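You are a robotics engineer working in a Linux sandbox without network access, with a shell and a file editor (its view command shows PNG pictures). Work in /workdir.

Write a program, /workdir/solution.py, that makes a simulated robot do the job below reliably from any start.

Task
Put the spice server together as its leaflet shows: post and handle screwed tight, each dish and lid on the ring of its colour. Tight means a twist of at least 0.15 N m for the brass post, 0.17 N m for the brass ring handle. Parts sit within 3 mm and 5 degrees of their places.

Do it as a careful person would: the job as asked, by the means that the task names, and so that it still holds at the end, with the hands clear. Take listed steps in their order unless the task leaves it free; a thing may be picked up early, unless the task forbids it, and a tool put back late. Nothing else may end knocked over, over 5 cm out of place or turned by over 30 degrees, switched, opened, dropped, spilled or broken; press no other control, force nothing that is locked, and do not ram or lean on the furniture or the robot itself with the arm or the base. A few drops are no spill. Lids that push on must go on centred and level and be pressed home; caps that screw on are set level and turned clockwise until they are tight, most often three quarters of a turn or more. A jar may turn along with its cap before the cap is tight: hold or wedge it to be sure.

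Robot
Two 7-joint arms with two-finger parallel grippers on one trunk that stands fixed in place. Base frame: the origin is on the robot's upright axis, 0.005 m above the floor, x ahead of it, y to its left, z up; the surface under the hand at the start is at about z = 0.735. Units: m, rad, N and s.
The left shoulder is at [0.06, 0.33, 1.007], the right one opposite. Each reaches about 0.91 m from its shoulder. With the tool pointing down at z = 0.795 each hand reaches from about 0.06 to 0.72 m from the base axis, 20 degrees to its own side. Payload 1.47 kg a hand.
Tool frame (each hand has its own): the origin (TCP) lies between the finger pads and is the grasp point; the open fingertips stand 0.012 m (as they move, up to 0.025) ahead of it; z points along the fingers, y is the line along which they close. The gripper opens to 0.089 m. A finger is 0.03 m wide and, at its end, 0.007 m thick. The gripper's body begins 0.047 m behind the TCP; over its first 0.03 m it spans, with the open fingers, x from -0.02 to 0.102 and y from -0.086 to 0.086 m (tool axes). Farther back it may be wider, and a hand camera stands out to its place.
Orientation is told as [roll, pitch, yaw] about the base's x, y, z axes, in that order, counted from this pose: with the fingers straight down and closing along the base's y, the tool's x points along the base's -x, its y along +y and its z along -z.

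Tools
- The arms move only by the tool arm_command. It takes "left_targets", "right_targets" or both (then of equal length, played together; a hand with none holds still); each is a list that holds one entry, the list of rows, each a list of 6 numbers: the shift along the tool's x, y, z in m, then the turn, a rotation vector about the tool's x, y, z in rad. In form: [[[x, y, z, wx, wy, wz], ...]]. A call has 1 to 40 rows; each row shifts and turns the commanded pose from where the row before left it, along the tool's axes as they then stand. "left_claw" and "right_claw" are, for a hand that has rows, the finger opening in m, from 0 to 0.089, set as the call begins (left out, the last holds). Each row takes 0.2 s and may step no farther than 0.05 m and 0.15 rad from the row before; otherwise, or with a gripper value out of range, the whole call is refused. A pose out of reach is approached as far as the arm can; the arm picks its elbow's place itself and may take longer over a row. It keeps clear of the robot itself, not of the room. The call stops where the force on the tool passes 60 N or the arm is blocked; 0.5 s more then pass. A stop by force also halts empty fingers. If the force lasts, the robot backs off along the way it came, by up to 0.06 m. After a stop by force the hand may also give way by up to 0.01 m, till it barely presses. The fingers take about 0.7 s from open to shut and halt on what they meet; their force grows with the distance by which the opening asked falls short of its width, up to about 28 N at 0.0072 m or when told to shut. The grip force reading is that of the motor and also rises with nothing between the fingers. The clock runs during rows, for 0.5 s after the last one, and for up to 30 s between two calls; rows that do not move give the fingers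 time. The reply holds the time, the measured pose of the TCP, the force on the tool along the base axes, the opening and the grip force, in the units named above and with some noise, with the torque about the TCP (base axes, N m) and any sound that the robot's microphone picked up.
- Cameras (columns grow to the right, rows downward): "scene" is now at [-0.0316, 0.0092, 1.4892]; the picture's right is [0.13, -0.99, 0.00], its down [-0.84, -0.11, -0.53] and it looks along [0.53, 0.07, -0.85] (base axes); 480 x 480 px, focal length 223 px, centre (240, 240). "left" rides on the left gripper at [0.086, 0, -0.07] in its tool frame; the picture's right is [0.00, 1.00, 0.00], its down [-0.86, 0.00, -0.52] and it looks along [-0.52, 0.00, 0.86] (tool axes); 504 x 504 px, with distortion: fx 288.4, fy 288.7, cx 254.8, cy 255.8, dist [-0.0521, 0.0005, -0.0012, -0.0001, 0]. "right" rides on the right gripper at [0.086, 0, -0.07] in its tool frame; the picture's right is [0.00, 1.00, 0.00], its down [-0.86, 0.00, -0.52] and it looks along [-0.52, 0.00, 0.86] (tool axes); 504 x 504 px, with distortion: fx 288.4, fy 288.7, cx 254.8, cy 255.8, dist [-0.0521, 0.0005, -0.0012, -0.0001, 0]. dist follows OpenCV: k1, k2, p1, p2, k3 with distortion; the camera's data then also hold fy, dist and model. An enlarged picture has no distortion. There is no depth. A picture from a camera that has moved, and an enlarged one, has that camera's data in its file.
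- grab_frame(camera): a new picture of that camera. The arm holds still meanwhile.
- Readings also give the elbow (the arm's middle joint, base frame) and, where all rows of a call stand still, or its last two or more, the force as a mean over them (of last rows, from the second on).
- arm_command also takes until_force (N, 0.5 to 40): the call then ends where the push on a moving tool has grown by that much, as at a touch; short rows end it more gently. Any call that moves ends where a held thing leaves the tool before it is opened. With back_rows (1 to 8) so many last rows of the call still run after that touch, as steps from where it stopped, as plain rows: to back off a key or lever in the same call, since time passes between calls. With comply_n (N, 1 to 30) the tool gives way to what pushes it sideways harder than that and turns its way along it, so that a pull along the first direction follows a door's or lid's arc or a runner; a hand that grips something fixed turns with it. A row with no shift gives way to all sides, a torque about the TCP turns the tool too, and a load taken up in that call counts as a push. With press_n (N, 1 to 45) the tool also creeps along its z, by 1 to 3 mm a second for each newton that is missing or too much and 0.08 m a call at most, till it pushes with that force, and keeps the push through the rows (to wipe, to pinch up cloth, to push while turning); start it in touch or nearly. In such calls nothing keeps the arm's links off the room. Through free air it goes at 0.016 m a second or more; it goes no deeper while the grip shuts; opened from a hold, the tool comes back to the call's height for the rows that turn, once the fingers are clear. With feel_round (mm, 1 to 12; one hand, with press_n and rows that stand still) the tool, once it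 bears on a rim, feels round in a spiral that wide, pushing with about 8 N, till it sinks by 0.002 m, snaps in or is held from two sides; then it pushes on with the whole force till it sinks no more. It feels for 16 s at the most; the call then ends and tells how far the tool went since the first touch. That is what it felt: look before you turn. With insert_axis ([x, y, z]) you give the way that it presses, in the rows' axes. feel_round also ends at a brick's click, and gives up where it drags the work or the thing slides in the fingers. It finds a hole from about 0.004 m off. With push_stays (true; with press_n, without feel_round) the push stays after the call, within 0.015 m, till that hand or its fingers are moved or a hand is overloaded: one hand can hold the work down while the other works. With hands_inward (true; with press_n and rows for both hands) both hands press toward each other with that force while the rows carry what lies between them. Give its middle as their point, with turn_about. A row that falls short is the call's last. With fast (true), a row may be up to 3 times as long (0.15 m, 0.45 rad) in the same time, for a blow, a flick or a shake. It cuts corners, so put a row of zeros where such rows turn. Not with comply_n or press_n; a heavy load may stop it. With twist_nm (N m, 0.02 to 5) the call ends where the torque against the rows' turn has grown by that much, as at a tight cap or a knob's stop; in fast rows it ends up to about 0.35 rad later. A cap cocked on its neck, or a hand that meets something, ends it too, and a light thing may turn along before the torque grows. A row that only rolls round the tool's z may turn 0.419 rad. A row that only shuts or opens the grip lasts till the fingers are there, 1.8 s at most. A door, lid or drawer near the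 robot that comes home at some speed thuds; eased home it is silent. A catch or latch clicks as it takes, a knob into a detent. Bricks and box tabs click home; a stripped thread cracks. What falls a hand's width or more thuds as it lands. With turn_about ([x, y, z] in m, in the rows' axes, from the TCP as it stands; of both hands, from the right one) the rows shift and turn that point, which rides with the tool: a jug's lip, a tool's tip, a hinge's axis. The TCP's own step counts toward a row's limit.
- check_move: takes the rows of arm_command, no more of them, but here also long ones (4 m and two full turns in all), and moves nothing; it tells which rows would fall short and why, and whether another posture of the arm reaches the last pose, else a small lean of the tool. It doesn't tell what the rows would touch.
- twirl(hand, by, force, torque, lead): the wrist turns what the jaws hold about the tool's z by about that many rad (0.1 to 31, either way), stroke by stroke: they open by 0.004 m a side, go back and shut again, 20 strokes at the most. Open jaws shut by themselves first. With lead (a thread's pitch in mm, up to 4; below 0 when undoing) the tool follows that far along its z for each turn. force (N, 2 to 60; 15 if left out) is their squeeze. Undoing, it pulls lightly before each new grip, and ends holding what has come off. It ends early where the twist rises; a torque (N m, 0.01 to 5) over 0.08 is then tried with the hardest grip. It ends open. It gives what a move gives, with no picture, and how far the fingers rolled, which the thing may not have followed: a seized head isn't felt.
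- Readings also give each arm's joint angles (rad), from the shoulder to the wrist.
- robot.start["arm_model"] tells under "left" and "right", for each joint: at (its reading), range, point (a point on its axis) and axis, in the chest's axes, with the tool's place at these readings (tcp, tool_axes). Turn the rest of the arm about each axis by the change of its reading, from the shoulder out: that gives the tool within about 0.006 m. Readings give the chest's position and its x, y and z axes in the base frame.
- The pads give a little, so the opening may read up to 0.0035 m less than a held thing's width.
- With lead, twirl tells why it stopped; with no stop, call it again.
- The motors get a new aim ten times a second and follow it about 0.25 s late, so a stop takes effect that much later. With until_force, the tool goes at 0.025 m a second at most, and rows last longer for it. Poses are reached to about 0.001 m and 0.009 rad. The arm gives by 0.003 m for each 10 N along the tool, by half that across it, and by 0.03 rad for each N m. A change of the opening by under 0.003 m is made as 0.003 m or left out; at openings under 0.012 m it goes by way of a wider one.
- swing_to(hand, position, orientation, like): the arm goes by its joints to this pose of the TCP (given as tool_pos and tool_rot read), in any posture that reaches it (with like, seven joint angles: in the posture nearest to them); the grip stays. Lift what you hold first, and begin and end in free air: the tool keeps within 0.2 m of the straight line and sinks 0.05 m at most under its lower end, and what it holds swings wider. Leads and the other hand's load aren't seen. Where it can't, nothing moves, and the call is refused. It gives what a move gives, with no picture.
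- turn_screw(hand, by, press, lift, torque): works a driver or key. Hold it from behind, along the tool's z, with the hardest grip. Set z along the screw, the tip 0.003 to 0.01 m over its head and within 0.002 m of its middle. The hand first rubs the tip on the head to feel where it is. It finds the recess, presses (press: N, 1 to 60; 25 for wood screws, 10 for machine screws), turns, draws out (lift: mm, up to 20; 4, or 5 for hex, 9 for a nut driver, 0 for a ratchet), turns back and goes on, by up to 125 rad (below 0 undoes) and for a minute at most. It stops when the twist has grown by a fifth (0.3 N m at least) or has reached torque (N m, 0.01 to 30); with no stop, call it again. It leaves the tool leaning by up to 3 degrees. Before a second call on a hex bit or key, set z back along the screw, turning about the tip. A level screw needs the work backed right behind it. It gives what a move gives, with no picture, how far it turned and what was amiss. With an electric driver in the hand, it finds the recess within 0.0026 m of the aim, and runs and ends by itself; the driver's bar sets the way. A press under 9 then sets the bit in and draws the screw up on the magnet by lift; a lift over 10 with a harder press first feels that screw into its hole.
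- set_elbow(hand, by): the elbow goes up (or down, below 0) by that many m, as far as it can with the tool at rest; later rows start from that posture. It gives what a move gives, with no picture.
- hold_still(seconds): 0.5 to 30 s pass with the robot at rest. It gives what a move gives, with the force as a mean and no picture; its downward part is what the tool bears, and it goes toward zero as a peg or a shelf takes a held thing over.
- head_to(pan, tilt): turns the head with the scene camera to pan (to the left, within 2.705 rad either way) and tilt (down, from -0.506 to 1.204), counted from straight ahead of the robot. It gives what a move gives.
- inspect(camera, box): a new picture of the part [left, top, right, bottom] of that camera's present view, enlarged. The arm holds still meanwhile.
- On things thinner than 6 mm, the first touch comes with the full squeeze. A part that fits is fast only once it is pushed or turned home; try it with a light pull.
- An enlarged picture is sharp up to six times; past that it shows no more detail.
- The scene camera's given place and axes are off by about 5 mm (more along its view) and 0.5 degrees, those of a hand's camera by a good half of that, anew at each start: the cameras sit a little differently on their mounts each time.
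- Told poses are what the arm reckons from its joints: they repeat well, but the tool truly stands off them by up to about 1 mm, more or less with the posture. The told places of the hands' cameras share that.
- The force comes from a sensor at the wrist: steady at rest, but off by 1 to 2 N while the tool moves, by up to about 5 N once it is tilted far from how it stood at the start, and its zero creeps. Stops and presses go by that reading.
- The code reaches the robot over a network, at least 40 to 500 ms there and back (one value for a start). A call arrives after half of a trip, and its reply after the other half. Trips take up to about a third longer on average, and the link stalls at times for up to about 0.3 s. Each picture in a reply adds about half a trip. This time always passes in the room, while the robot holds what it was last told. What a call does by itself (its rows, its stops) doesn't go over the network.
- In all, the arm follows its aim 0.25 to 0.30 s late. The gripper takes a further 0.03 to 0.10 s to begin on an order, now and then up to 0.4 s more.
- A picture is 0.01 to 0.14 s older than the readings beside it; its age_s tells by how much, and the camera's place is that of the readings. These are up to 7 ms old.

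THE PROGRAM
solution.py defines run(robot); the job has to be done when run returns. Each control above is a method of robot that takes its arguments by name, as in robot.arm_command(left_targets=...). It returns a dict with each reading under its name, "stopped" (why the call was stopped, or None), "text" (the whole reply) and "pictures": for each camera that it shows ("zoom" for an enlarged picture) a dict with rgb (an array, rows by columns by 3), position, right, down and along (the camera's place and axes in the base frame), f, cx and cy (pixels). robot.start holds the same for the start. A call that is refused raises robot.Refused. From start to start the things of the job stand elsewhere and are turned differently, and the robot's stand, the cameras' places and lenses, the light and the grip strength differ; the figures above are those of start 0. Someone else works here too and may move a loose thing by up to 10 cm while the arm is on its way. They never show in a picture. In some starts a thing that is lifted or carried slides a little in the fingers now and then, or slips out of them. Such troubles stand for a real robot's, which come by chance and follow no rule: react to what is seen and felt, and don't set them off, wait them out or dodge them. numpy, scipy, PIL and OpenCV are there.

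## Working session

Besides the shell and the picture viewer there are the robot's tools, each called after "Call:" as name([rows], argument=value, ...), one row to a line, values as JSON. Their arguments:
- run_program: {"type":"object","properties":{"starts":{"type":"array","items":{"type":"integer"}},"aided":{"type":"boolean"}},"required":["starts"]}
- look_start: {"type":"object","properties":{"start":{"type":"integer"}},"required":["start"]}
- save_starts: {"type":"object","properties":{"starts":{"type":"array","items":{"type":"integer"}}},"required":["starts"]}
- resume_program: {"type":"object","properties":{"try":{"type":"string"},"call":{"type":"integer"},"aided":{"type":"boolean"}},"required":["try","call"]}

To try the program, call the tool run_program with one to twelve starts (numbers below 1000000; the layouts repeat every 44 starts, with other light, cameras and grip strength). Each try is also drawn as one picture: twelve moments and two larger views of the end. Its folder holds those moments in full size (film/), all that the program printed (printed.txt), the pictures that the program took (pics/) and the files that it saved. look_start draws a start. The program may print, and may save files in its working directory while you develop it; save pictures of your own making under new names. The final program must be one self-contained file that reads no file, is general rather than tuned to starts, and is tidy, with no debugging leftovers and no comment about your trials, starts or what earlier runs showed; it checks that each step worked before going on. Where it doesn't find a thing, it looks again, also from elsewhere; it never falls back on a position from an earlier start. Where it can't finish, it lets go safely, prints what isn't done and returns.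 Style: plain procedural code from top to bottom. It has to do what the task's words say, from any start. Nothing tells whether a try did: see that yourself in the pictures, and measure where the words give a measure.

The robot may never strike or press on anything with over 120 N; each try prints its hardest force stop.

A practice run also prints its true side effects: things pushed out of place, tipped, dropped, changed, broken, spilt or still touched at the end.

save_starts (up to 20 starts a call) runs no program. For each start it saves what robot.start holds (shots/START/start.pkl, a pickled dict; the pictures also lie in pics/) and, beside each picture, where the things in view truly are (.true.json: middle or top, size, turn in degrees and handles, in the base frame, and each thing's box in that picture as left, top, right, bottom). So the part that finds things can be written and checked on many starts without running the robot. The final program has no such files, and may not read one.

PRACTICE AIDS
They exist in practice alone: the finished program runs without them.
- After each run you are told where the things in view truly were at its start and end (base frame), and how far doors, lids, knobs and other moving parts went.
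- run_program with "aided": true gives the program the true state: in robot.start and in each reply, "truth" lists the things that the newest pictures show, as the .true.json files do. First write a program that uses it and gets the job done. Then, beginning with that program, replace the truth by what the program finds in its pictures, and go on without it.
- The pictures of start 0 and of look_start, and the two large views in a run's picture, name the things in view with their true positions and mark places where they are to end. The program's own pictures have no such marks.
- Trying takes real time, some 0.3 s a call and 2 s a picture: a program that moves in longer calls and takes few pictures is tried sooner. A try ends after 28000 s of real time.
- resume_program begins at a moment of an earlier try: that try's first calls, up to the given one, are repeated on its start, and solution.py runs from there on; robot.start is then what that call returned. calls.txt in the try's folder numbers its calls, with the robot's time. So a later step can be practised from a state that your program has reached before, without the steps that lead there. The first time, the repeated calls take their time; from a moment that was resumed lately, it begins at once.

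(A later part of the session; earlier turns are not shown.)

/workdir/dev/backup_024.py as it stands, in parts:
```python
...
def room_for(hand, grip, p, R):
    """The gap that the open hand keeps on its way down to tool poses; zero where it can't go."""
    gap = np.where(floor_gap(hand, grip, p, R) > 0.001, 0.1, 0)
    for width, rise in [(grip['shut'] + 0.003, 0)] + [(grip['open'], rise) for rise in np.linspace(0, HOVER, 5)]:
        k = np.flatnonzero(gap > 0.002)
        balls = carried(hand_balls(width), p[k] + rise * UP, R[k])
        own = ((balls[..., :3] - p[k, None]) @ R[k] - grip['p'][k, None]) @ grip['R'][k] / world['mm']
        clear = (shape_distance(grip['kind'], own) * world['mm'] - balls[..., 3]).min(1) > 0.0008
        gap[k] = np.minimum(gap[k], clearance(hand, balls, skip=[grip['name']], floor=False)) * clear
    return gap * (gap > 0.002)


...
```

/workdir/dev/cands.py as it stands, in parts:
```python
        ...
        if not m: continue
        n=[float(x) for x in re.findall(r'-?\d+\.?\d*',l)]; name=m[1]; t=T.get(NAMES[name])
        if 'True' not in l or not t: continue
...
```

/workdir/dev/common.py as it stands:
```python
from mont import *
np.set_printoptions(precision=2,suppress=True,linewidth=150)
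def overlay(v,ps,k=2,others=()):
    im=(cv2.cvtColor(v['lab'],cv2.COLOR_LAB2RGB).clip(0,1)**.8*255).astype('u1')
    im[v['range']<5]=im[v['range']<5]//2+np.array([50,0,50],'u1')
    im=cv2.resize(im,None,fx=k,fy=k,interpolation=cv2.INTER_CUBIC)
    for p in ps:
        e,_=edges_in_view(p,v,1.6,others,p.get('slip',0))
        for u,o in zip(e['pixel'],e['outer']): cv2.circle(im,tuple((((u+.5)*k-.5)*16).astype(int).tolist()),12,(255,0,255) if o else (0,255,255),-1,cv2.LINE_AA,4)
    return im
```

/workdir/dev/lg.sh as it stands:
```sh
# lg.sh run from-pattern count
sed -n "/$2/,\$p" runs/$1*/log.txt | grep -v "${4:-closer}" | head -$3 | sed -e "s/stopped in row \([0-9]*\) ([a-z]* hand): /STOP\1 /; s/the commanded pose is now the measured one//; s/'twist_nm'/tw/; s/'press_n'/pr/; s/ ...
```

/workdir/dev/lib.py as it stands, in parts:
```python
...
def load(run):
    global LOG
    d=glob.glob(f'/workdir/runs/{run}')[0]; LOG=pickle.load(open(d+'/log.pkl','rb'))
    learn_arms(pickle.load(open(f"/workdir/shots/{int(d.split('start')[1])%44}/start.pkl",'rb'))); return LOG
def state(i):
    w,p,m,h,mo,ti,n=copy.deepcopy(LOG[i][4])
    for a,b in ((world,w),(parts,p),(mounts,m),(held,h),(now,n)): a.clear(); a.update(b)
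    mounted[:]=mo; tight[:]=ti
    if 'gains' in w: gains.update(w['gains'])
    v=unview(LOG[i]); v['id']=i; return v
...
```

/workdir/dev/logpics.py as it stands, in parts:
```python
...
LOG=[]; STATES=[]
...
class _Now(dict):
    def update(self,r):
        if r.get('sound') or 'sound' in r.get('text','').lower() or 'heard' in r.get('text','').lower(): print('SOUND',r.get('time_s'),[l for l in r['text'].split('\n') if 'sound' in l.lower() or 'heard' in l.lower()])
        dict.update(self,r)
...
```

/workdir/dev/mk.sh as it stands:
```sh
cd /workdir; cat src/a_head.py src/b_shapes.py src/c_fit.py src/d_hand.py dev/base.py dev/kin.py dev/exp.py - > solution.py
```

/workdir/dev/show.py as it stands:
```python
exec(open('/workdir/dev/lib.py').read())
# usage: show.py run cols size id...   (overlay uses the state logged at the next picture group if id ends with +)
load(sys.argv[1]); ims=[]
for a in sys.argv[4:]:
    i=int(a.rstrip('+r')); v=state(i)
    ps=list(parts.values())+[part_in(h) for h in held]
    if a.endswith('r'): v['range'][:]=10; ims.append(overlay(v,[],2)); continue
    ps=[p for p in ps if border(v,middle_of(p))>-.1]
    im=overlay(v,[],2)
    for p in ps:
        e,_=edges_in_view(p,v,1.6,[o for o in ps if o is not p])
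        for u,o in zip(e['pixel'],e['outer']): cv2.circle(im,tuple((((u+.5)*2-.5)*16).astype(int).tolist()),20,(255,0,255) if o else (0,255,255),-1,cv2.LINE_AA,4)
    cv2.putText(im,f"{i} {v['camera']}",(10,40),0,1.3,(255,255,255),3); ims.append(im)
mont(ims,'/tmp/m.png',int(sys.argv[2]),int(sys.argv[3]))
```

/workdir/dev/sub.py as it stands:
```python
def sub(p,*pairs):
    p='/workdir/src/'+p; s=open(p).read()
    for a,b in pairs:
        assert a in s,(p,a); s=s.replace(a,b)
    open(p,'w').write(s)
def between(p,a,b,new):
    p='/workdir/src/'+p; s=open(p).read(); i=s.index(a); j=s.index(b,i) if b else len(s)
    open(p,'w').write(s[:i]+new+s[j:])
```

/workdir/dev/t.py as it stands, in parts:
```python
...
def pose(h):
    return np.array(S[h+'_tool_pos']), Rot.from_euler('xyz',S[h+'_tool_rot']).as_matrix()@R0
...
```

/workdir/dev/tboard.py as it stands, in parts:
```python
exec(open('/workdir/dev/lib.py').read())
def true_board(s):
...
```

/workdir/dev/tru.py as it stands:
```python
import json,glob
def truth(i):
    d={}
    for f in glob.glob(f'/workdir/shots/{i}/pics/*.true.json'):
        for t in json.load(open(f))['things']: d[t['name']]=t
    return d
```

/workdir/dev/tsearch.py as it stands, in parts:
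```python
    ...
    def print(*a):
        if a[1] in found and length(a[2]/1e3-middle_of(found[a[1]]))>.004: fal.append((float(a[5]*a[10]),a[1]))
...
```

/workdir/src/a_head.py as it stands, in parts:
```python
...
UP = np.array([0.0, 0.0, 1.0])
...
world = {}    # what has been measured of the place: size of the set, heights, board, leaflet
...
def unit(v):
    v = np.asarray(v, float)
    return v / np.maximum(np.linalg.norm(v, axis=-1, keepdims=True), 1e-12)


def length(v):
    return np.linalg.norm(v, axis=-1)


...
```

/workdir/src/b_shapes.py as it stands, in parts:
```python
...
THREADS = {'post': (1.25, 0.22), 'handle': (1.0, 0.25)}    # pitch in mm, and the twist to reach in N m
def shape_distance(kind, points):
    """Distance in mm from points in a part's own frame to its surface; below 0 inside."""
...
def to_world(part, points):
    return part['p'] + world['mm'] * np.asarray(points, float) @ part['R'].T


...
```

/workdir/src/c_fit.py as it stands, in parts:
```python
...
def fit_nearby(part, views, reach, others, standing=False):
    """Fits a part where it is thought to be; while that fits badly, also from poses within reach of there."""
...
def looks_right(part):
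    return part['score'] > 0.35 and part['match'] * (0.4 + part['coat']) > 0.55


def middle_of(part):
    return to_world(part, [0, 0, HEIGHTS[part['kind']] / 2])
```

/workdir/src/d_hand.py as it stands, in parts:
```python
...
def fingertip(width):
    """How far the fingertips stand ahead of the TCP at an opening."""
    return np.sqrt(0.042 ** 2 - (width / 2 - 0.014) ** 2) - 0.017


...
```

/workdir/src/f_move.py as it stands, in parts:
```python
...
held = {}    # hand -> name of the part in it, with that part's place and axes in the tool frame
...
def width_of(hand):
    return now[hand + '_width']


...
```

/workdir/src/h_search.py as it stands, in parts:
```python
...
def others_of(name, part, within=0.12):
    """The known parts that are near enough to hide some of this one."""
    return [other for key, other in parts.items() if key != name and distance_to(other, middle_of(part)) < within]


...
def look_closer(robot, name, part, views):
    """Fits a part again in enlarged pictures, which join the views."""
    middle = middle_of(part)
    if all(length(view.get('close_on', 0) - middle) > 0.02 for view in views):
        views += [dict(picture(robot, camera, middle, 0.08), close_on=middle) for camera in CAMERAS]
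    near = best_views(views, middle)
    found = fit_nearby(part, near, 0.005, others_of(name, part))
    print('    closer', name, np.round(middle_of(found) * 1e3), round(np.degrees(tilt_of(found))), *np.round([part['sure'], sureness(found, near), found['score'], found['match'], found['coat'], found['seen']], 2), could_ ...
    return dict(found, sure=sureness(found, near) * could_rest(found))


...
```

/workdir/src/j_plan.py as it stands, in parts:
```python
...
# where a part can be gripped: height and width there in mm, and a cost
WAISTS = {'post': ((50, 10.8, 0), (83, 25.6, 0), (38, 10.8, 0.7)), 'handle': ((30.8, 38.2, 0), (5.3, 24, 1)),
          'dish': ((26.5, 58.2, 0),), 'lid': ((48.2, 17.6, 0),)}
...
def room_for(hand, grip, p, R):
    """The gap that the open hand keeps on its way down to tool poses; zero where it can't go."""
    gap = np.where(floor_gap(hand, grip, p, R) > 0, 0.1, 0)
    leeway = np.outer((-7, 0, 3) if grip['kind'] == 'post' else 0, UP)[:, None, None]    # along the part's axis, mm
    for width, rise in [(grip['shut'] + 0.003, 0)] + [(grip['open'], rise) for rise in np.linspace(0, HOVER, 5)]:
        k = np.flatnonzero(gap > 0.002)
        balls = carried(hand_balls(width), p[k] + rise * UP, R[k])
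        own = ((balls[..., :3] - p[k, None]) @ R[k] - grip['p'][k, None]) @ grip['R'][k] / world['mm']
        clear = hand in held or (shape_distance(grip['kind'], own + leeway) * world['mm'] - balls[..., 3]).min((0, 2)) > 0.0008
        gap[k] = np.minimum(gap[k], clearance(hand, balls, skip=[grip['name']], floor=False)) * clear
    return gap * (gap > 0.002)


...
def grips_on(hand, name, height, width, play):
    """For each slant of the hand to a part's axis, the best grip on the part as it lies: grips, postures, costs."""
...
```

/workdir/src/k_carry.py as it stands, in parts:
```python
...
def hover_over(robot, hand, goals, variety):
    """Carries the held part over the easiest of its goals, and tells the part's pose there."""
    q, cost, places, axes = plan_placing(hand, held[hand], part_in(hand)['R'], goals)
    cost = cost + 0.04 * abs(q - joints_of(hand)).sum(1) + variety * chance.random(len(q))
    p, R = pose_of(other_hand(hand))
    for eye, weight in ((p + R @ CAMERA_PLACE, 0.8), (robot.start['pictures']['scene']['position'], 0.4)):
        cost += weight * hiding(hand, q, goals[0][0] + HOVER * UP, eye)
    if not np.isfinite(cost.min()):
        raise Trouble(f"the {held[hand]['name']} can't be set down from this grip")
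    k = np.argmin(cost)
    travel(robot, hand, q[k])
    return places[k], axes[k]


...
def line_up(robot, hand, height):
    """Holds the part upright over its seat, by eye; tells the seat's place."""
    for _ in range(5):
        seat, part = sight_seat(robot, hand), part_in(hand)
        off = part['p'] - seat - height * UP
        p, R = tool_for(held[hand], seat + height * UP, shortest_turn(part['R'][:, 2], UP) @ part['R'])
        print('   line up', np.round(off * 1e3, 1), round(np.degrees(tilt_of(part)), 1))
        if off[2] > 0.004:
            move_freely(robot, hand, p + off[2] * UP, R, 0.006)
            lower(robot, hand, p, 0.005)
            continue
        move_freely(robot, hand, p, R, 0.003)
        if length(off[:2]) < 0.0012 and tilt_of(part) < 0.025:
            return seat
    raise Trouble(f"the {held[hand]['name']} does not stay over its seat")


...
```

View /tmp/m.png

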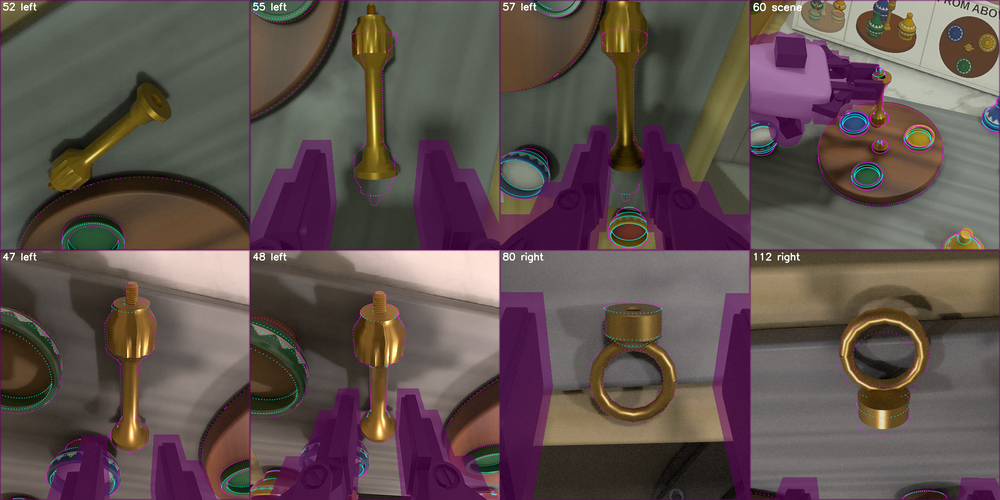

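```bash
cd /workdir && cat > /tmp/a.py <<'EOF'
exec(open('/workdir/dev/lib.py').read())
def span(p,R,w):
    z=np.arange(-20,120,.5); pts=p+np.outer(z*world['mm'],R[:,2]); k=(abs(pts[:,0])<.015)&(pts[:,2]<fingertip(w))&(pts[:,2]>fingertip(w)-.04)
    return (float(z[k].min()),float(z[k].max())) if k.any() else None
for d in sorted(glob.glob('/workdir/runs/02[4569]*/log.pkl')):
    run=d.split('/')[-2]; load(run); out=[]
    for i,e in enumerate(LOG[:200]):
        hs=[h for h,g in e[4][3].items() if g['name']=='post']
        if hs and not LOG[i-1][4][3] and e[4][3][hs[0]]['shut']<.015:
            state(i); g=held[hs[0]]; out.append((span(g['p'],g['R'],g['shut']),round(width_of(hs[0])/world['mm'],1)))
    if out: print(run,out)
load('029_start256'); state(47)
for h,w,_ in WAISTS['post'][::2]:
    g,_,c=grips_on('left','post',h,w,.014)
    print(h,[(round(np.degrees(np.arctan2(g['R'][k,0,2],-g['R'][k,2,2]))),span(g['p'][k],g['R'][k],g['shut'])) for k in range(len(c))][-4:])
S={}
for d in glob.glob('/workdir/runs/02[569]*/log.txt'):
    for l in open(d):
        if l.strip().startswith('refit'):
            w=l.split(); k=w[1] if w[2][0].isdigit() else w[2]; n=[float(x) for x in re.findall(r'-?\d+\.?\d*',l)]
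            S.setdefault(k,[]).append(round(n[1]*(.4+n[2]),2))
for k,v in S.items(): v=np.sort(v); v=v[v>.3]; print(k,len(v),v[:18].tolist(),np.median(v))
EOF
python3 /tmp/a.py | sed 's/np.float64//g'
```

```text
025_start225 [((40.0, 55.5), (12.7))]
025_start240 [((40.5, 56.0), (12.8))]
025_start245 [((40.0, 56.0), (12.6))]
025_start249 [((31.0, 52.5), (13.5))]
026_start240 [((37.0, 59.0), (12.8))]
029_start245 [((28.5, 60.5), (13.7))]
029_start256 [((29.0, 60.0), (13.7))]
029_start257 [((28.0, 59.0), (13.8))]
029_start263 [((37.0, 60.5), (13.1))]
50 [(-65, (31.0, 60.0)), (65, (31.0, 60.0)), (78, (28.0, 59.0)), (91, (28.5, 59.0))]
38 [(-78, (29.0, 60.0)), (78, (29.0, 60.0)), (91, (29.0, 59.5)), (104, (28.5, 60.0))]
post 336 [0.48, 0.58, 0.61, 0.61, 0.61, 0.62, 0.64, 0.64, 0.65, 0.65, 0.74, 0.87, 0.88, 0.88, 0.89, 0.89, 0.92, 0.94] 1.23
stand 421 [0.57, 0.66, 0.66, 0.73, 0.73, 0.73, 0.74, 0.76, 0.78, 0.8, 0.81, 0.81, 0.82, 0.82, 0.82, 0.82, 0.82, 0.83] 1.08
handle 255 [0.55, 0.56, 0.59, 1.07, 1.07, 1.1, 1.1, 1.12, 1.12, 1.13, 1.13, 1.13, 1.14, 1.14, 1.14, 1.14, 1.15, 1.15] 1.27
dish 512 [0.51, 0.52, 0.55, 0.56, 0.56, 0.57, 0.57, 0.57, 0.57, 0.58, 0.58, 0.58, 0.58, 0.59, 0.59, 0.59, 0.59, 0.6] 1.12
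lid 343 [0.78, 0.8, 0.82, 0.82, 0.83, 0.85, 0.86, 0.86, 0.86, 0.87, 0.87, 0.88, 0.88, 0.89, 0.9, 0.9, 0.9, 0.9] 1.08
```

```bash
cd /workdir && cat > /tmp/e.py <<'EOF'
exec(open('dev/sub.py').read())
sub('j_plan.py',
("'post': ((50, 10.8, 0), (83, 25.6, 0), (38, 10.8, 0.7))","'post': ((49, 12.8, 0), (83, 25.6, 0), (32, 13.8, 1))"),
("""    leeway = np.outer((-7, 0, 3) if grip['kind'] == 'post' else 0, UP)[:, None, None]    # along the part's axis, mm
""",""),
("(shape_distance(grip['kind'], own + leeway) * world['mm'] - balls[..., 3]).min((0, 2)) > 0.0008","(shape_distance(grip['kind'], own) * world['mm'] - balls[..., 3]).min(1) > 0.0008"))
sub('c_fit.py',("part['match'] * (0.4 + part['coat']) > 0.55","part['match'] * (0.4 + part['coat']) > (0.78 if part['kind'] in THREADS else 0.5)"))
sub('h_search.py',("""    found = fit_nearby(part, near, 0.005, others_of(name, part))
    print('    closer'""","""    end_for_end = dict(part, p=to_world(part, 90 * UP), R=part['R'] * [1, -1, -1])
    found = max((fit_nearby(pose, near, 0.005, others_of(name, part)) for pose in [part] + [end_for_end] * (name == 'post')),
                key=lambda pose: pose['match'])
    print('    closer'"""))
EOF
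python3 /tmp/e.py; sh dev/lg.sh 029_start235 'plan yellow lid' 45 'closer\|refit stand' | tail -n +8| cut -c1-100 | head -32;  python3 dev/show.py 029_start235 3 330 178 179 180 181 182 183
```

```text
 refit yellow dish 0.79 0.84 0.83 1.94 [-0.3 0.7 -0. ] 0.0 174
 refit yellow lid 0.75 0.75 0.8 1.89 [-0.2 -1.5 0.8] 0.4 174
 line up [ 0.2 -1.2 49.9] 0.5
 refit yellow dish 0.54 0.68 0.73 1.26 [-0.3 0.9 -0. ] 0.0 177
 refit yellow lid 0.72 0.7 0.81 1.87 [ 0.3 1.1 -1. ] 0.2 177
 line up [ 0.8 1.3 -0.3] 0.2
 refit yellow dish 0.63 0.54 0.72 1.26 [ 0.3 1.6 -0. ] 0.0 180
 refit yellow lid 0.71 0.69 0.81 1.85 [-0.4 -0. 0.2] 0.3 180
 line up [-0.8 -1. -0.3] 0.6
 refit yellow dish 0.56 0.69 0.74 1.28 [-0.5 0.6 -0. ] 0.0 183
 refit yellow lid 0.7 0.68 0.81 1.87 [ 0.1 -0. 0. ] 0.1 183
 line up [1.3 1.4 0.8] 0.4
 refit yellow dish 0.64 0.63 0.72 1.27 [ 0.1 1.3 -0. ] 0.0 186
 refit yellow lid 0.75 0.73 0.81 1.86 [-0.1 -0.2 -0. ] 0.0 186
 line up [-0.9 -1.4 -0. ] 0.1
Looking again: the yellow lid does not stay over its seat.
survey 878.5 ss:0.00 bl:0.49 gl:0.72 pp:[-0.3 0.3 0. ]0.0 hh:[-0.3 -0.1 -0.6]0.9 yd:[-0.1 0.9 -0.5]0
yellow lid 878.5
 refit yellow dish 0.79 0.86 0.83 1.93 [-0.5 0.2 -0. ] 0.0 198
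 refit yellow lid 0.73 0.76 0.82 1.93 [ 1. -1. 0.6] 5.0 198
 line up [ 1.1 -1.4 49.9] 0.6
 refit yellow dish 0.71 0.7 0.7 1.31 [ 0. 1.1 -0. ] 0.0 201
 refit yellow lid 0.76 0.74 0.82 1.91 [-0.3 0.3 -0.9] 0.2 201
 line up [-0.7 0.5 0.1] 0.1
 lowered [-0. 0.4 -0.1] False
 refit yellow dish 0.59 0.51 0.68 1.17 [ 0.9 2.4 -0. ] 0.0 204
 refit yellow lid 0.65 0.71 0.81 1.51 [ 0.7 1.3 -0.5] 0.3 204
 seated [-0.1 0.4 -0.1] 0.4
survey 936.9 ss:0.00 bl:0.42 gl:0.72 pp:[-0.3 0.3 0. ]0.0 hh:[-0.3 -0.1 -0.6]0.9 yd:[ 0.9 2.4 -0. ]0
green lid 936.9
 plan green lid left 0.11 0.0 (18, 32)
 refit green lid 0.88 0.91 0.9 1.0 [-0.6 1.1 -0.4] 0.2 214
```

View /tmp/m.png

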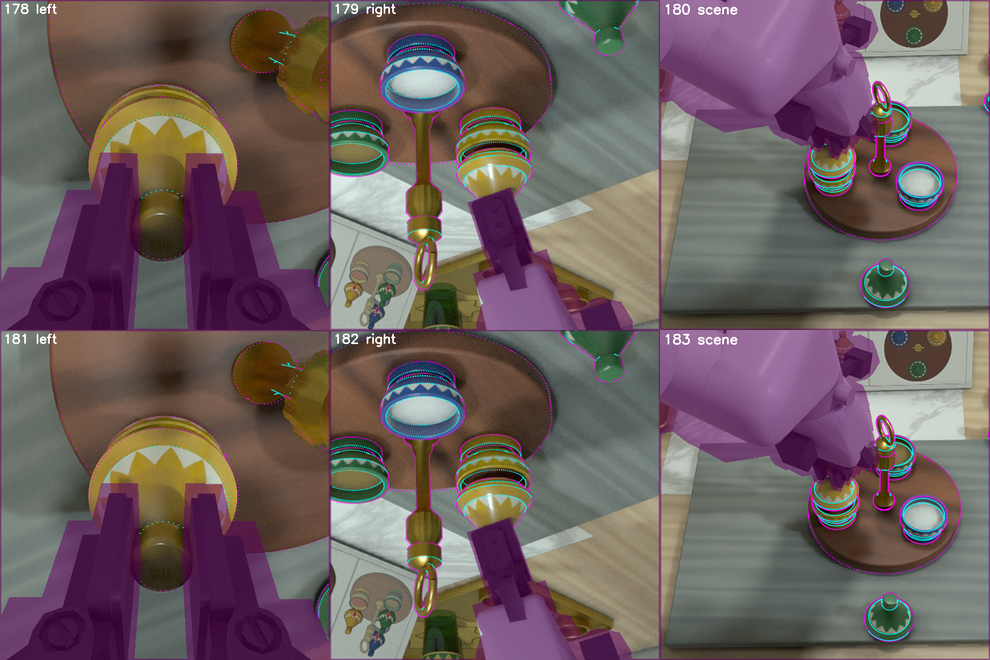

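```bash
cd /workdir && cat > /tmp/e.py <<'EOF'
exec(open('dev/sub.py').read())
sub('k_carry.py',("    for _ in range(5):\n        seat, part = sight_seat","    for tolerance in np.linspace(0.001, 0.0026, 5):\n        seat, part = sight_seat"),("length(off[:2]) < 0.0012 and","length(off[:2]) < tolerance and"))
EOF
python3 /tmp/e.py; cat > /tmp/a.py <<'EOF'
exec(open('/workdir/dev/lib.py').read())
for d in sorted(glob.glob('/workdir/runs/02[59]*/log.pkl')):
    run=d.split('/')[-2]; load(run); out={'left':[],'right':[]}
    L=open(d.replace('.pkl','.txt')).read().split('\n')
    for a,l in zip(L,L[1:]):
        if a.strip().startswith('plan') and l.strip().startswith('refit'):
            n=[float(x) for x in re.findall(r'-?\d+\.?\d*',l)]; e=LOG[int(n[-1])]; name=re.match(r'\s*refit ([a-z ]+) ',l)[1]
            if n[1]<.6: continue
            world.update(e[4][0]); s=unit(middle_of(e[4][1][name])-e[0]['position']); out[e[1]].append(f"{name.split()[-1][0]}{np.array(n[4:7])@s:+.1f}")
    print(run[-3:],'L',*out['left'],' R',*out['right'])
EOF
python3 /tmp/a.py
```

```text
225 L p+0.5 h-0.1 d-0.4 d-1.4 d+0.7 l+0.3 l-0.3  R l+0.4 l+0.9
227 L d-0.3 d-0.7 d+0.4 l+0.3  R p+0.7 h-1.0 l-0.6 l-0.3
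232 L p-0.5 h-1.2 d-2.2 d-3.6 d-1.7 l-0.9 l-2.2  R h-0.5 l-3.1
234 L p+6.8 p+0.1 h+0.9 h+1.0  R
238 L p-0.8 h+0.0 d+0.4 d+0.8 d+0.3 l-0.1  R l+0.3 l+0.5
240 L p+0.3 h+1.0 h-0.7 h+0.1 d-0.0 d-0.8 d+0.3 l+0.6 l+0.7  R d-0.8 l-0.6
245 L p+0.1  R p+0.3 h+0.3 h-0.3
249 L p-1.0  R
229 L p+2.1 h+0.8 d+0.3 d+0.2 d+1.2 l+0.0 l+0.2 l-0.2  R l+0.5
231 L  R p-0.1
235 L p-0.3 h+1.1 d-0.5 d+0.7 d+0.9 l+0.3 l+0.9  R h-0.3 l+0.7
245 L p+0.7 p+0.7 h+0.6 d-0.4 d-1.0 d-0.2 l+1.0 l+0.3  R l-0.1
247 L h+0.6 d+0.3 d+0.4  R p+0.7
250 L h+0.0 d-0.5 d+0.8 d-0.9 l+0.0 l+0.5  R p-1.1 l+1.2
253 L p+0.5 h+0.9 d-0.2 d-0.1 d+0.1 l+0.7  R l+0.2
256 L p-0.0 p-0.2 d+1.6 d-0.4 d+0.2 d-0.1  R h+3.5 h+3.6 h+1.5 l+0.7 l+1.3 l+1.0
257 L p+1.1 h+0.2 d-0.2 d-0.5 d-0.4 l+0.4  R l+0.4 l+1.2
260 L p+0.1 d+0.3 d+0.4 d+0.3 l+1.4 l+1.5 l+0.6  R h+0.3
263 L p+1.1 h+1.1 h+0.9 d-0.6 d+0.6 d+0.7 l+0.0  R l-0.8 l+0.3
```

```bash
cd /workdir && sh dev/mk2.sh </dev/null && wc -l src/*.py solution.py && cat dev/mk2.sh && cat dev/logpics.py
```

```text
    84 src/a_head.py
   155 src/b_shapes.py
   230 src/c_fit.py
    60 src/d_hand.py
   141 src/e_arm.py
   233 src/f_move.py
    94 src/g_find.py
   164 src/h_search.py
   137 src/i_look.py
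   138 src/j_plan.py
   176 src/k_carry.py
   174 src/l_screw.py
    86 src/m_run.py
  1897 solution.py
  3769 total
cd /workdir; cat src/[a-z]_*.py dev/logpics.py - > solution.py


import pickle, copy, time as _time
LOG=[]; STATES=[]
_mv=make_view
def make_view(picture,camera,solids):
    LOG.append((dict(picture,rgb=cv2.imencode('.png',picture['rgb'])[1]),camera,None,None,copy.deepcopy((dict(world,gains=gains),parts,mounts,held,mounted,tight,{k:v for k,v in now.items() if k not in('pictures','text')}))))
    v=_mv(picture,camera,solids); v['id']=len(LOG)-1; return v
_run=run
def run(robot):
    t=_time.time()
    try: _run(robot)
    finally:
        pickle.dump(LOG,open('log.pkl','wb')); print('real',round(_time.time()-t),'cpu',round(_time.process_time()),'pics',len(LOG))
import builtins as _b
_lines=[]
def print(*a):
    s=' '.join(map(str,a)); _lines.append(s); open('log.txt','a').write(s+'\n')
    if s.startswith(('Looking','Not done','The spice','While','real')): _b.print(s[:110])
_upd=None
class _Now(dict):
    def update(self,r):
        if r.get('sound') or 'sound' in r.get('text','').lower() or 'heard' in r.get('text','').lower(): print('SOUND',r.get('time_s'),[l for l in r['text'].split('\n') if 'sound' in l.lower() or 'heard' in l.lower()])
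        dict.update(self,r)
now=_Now()
```

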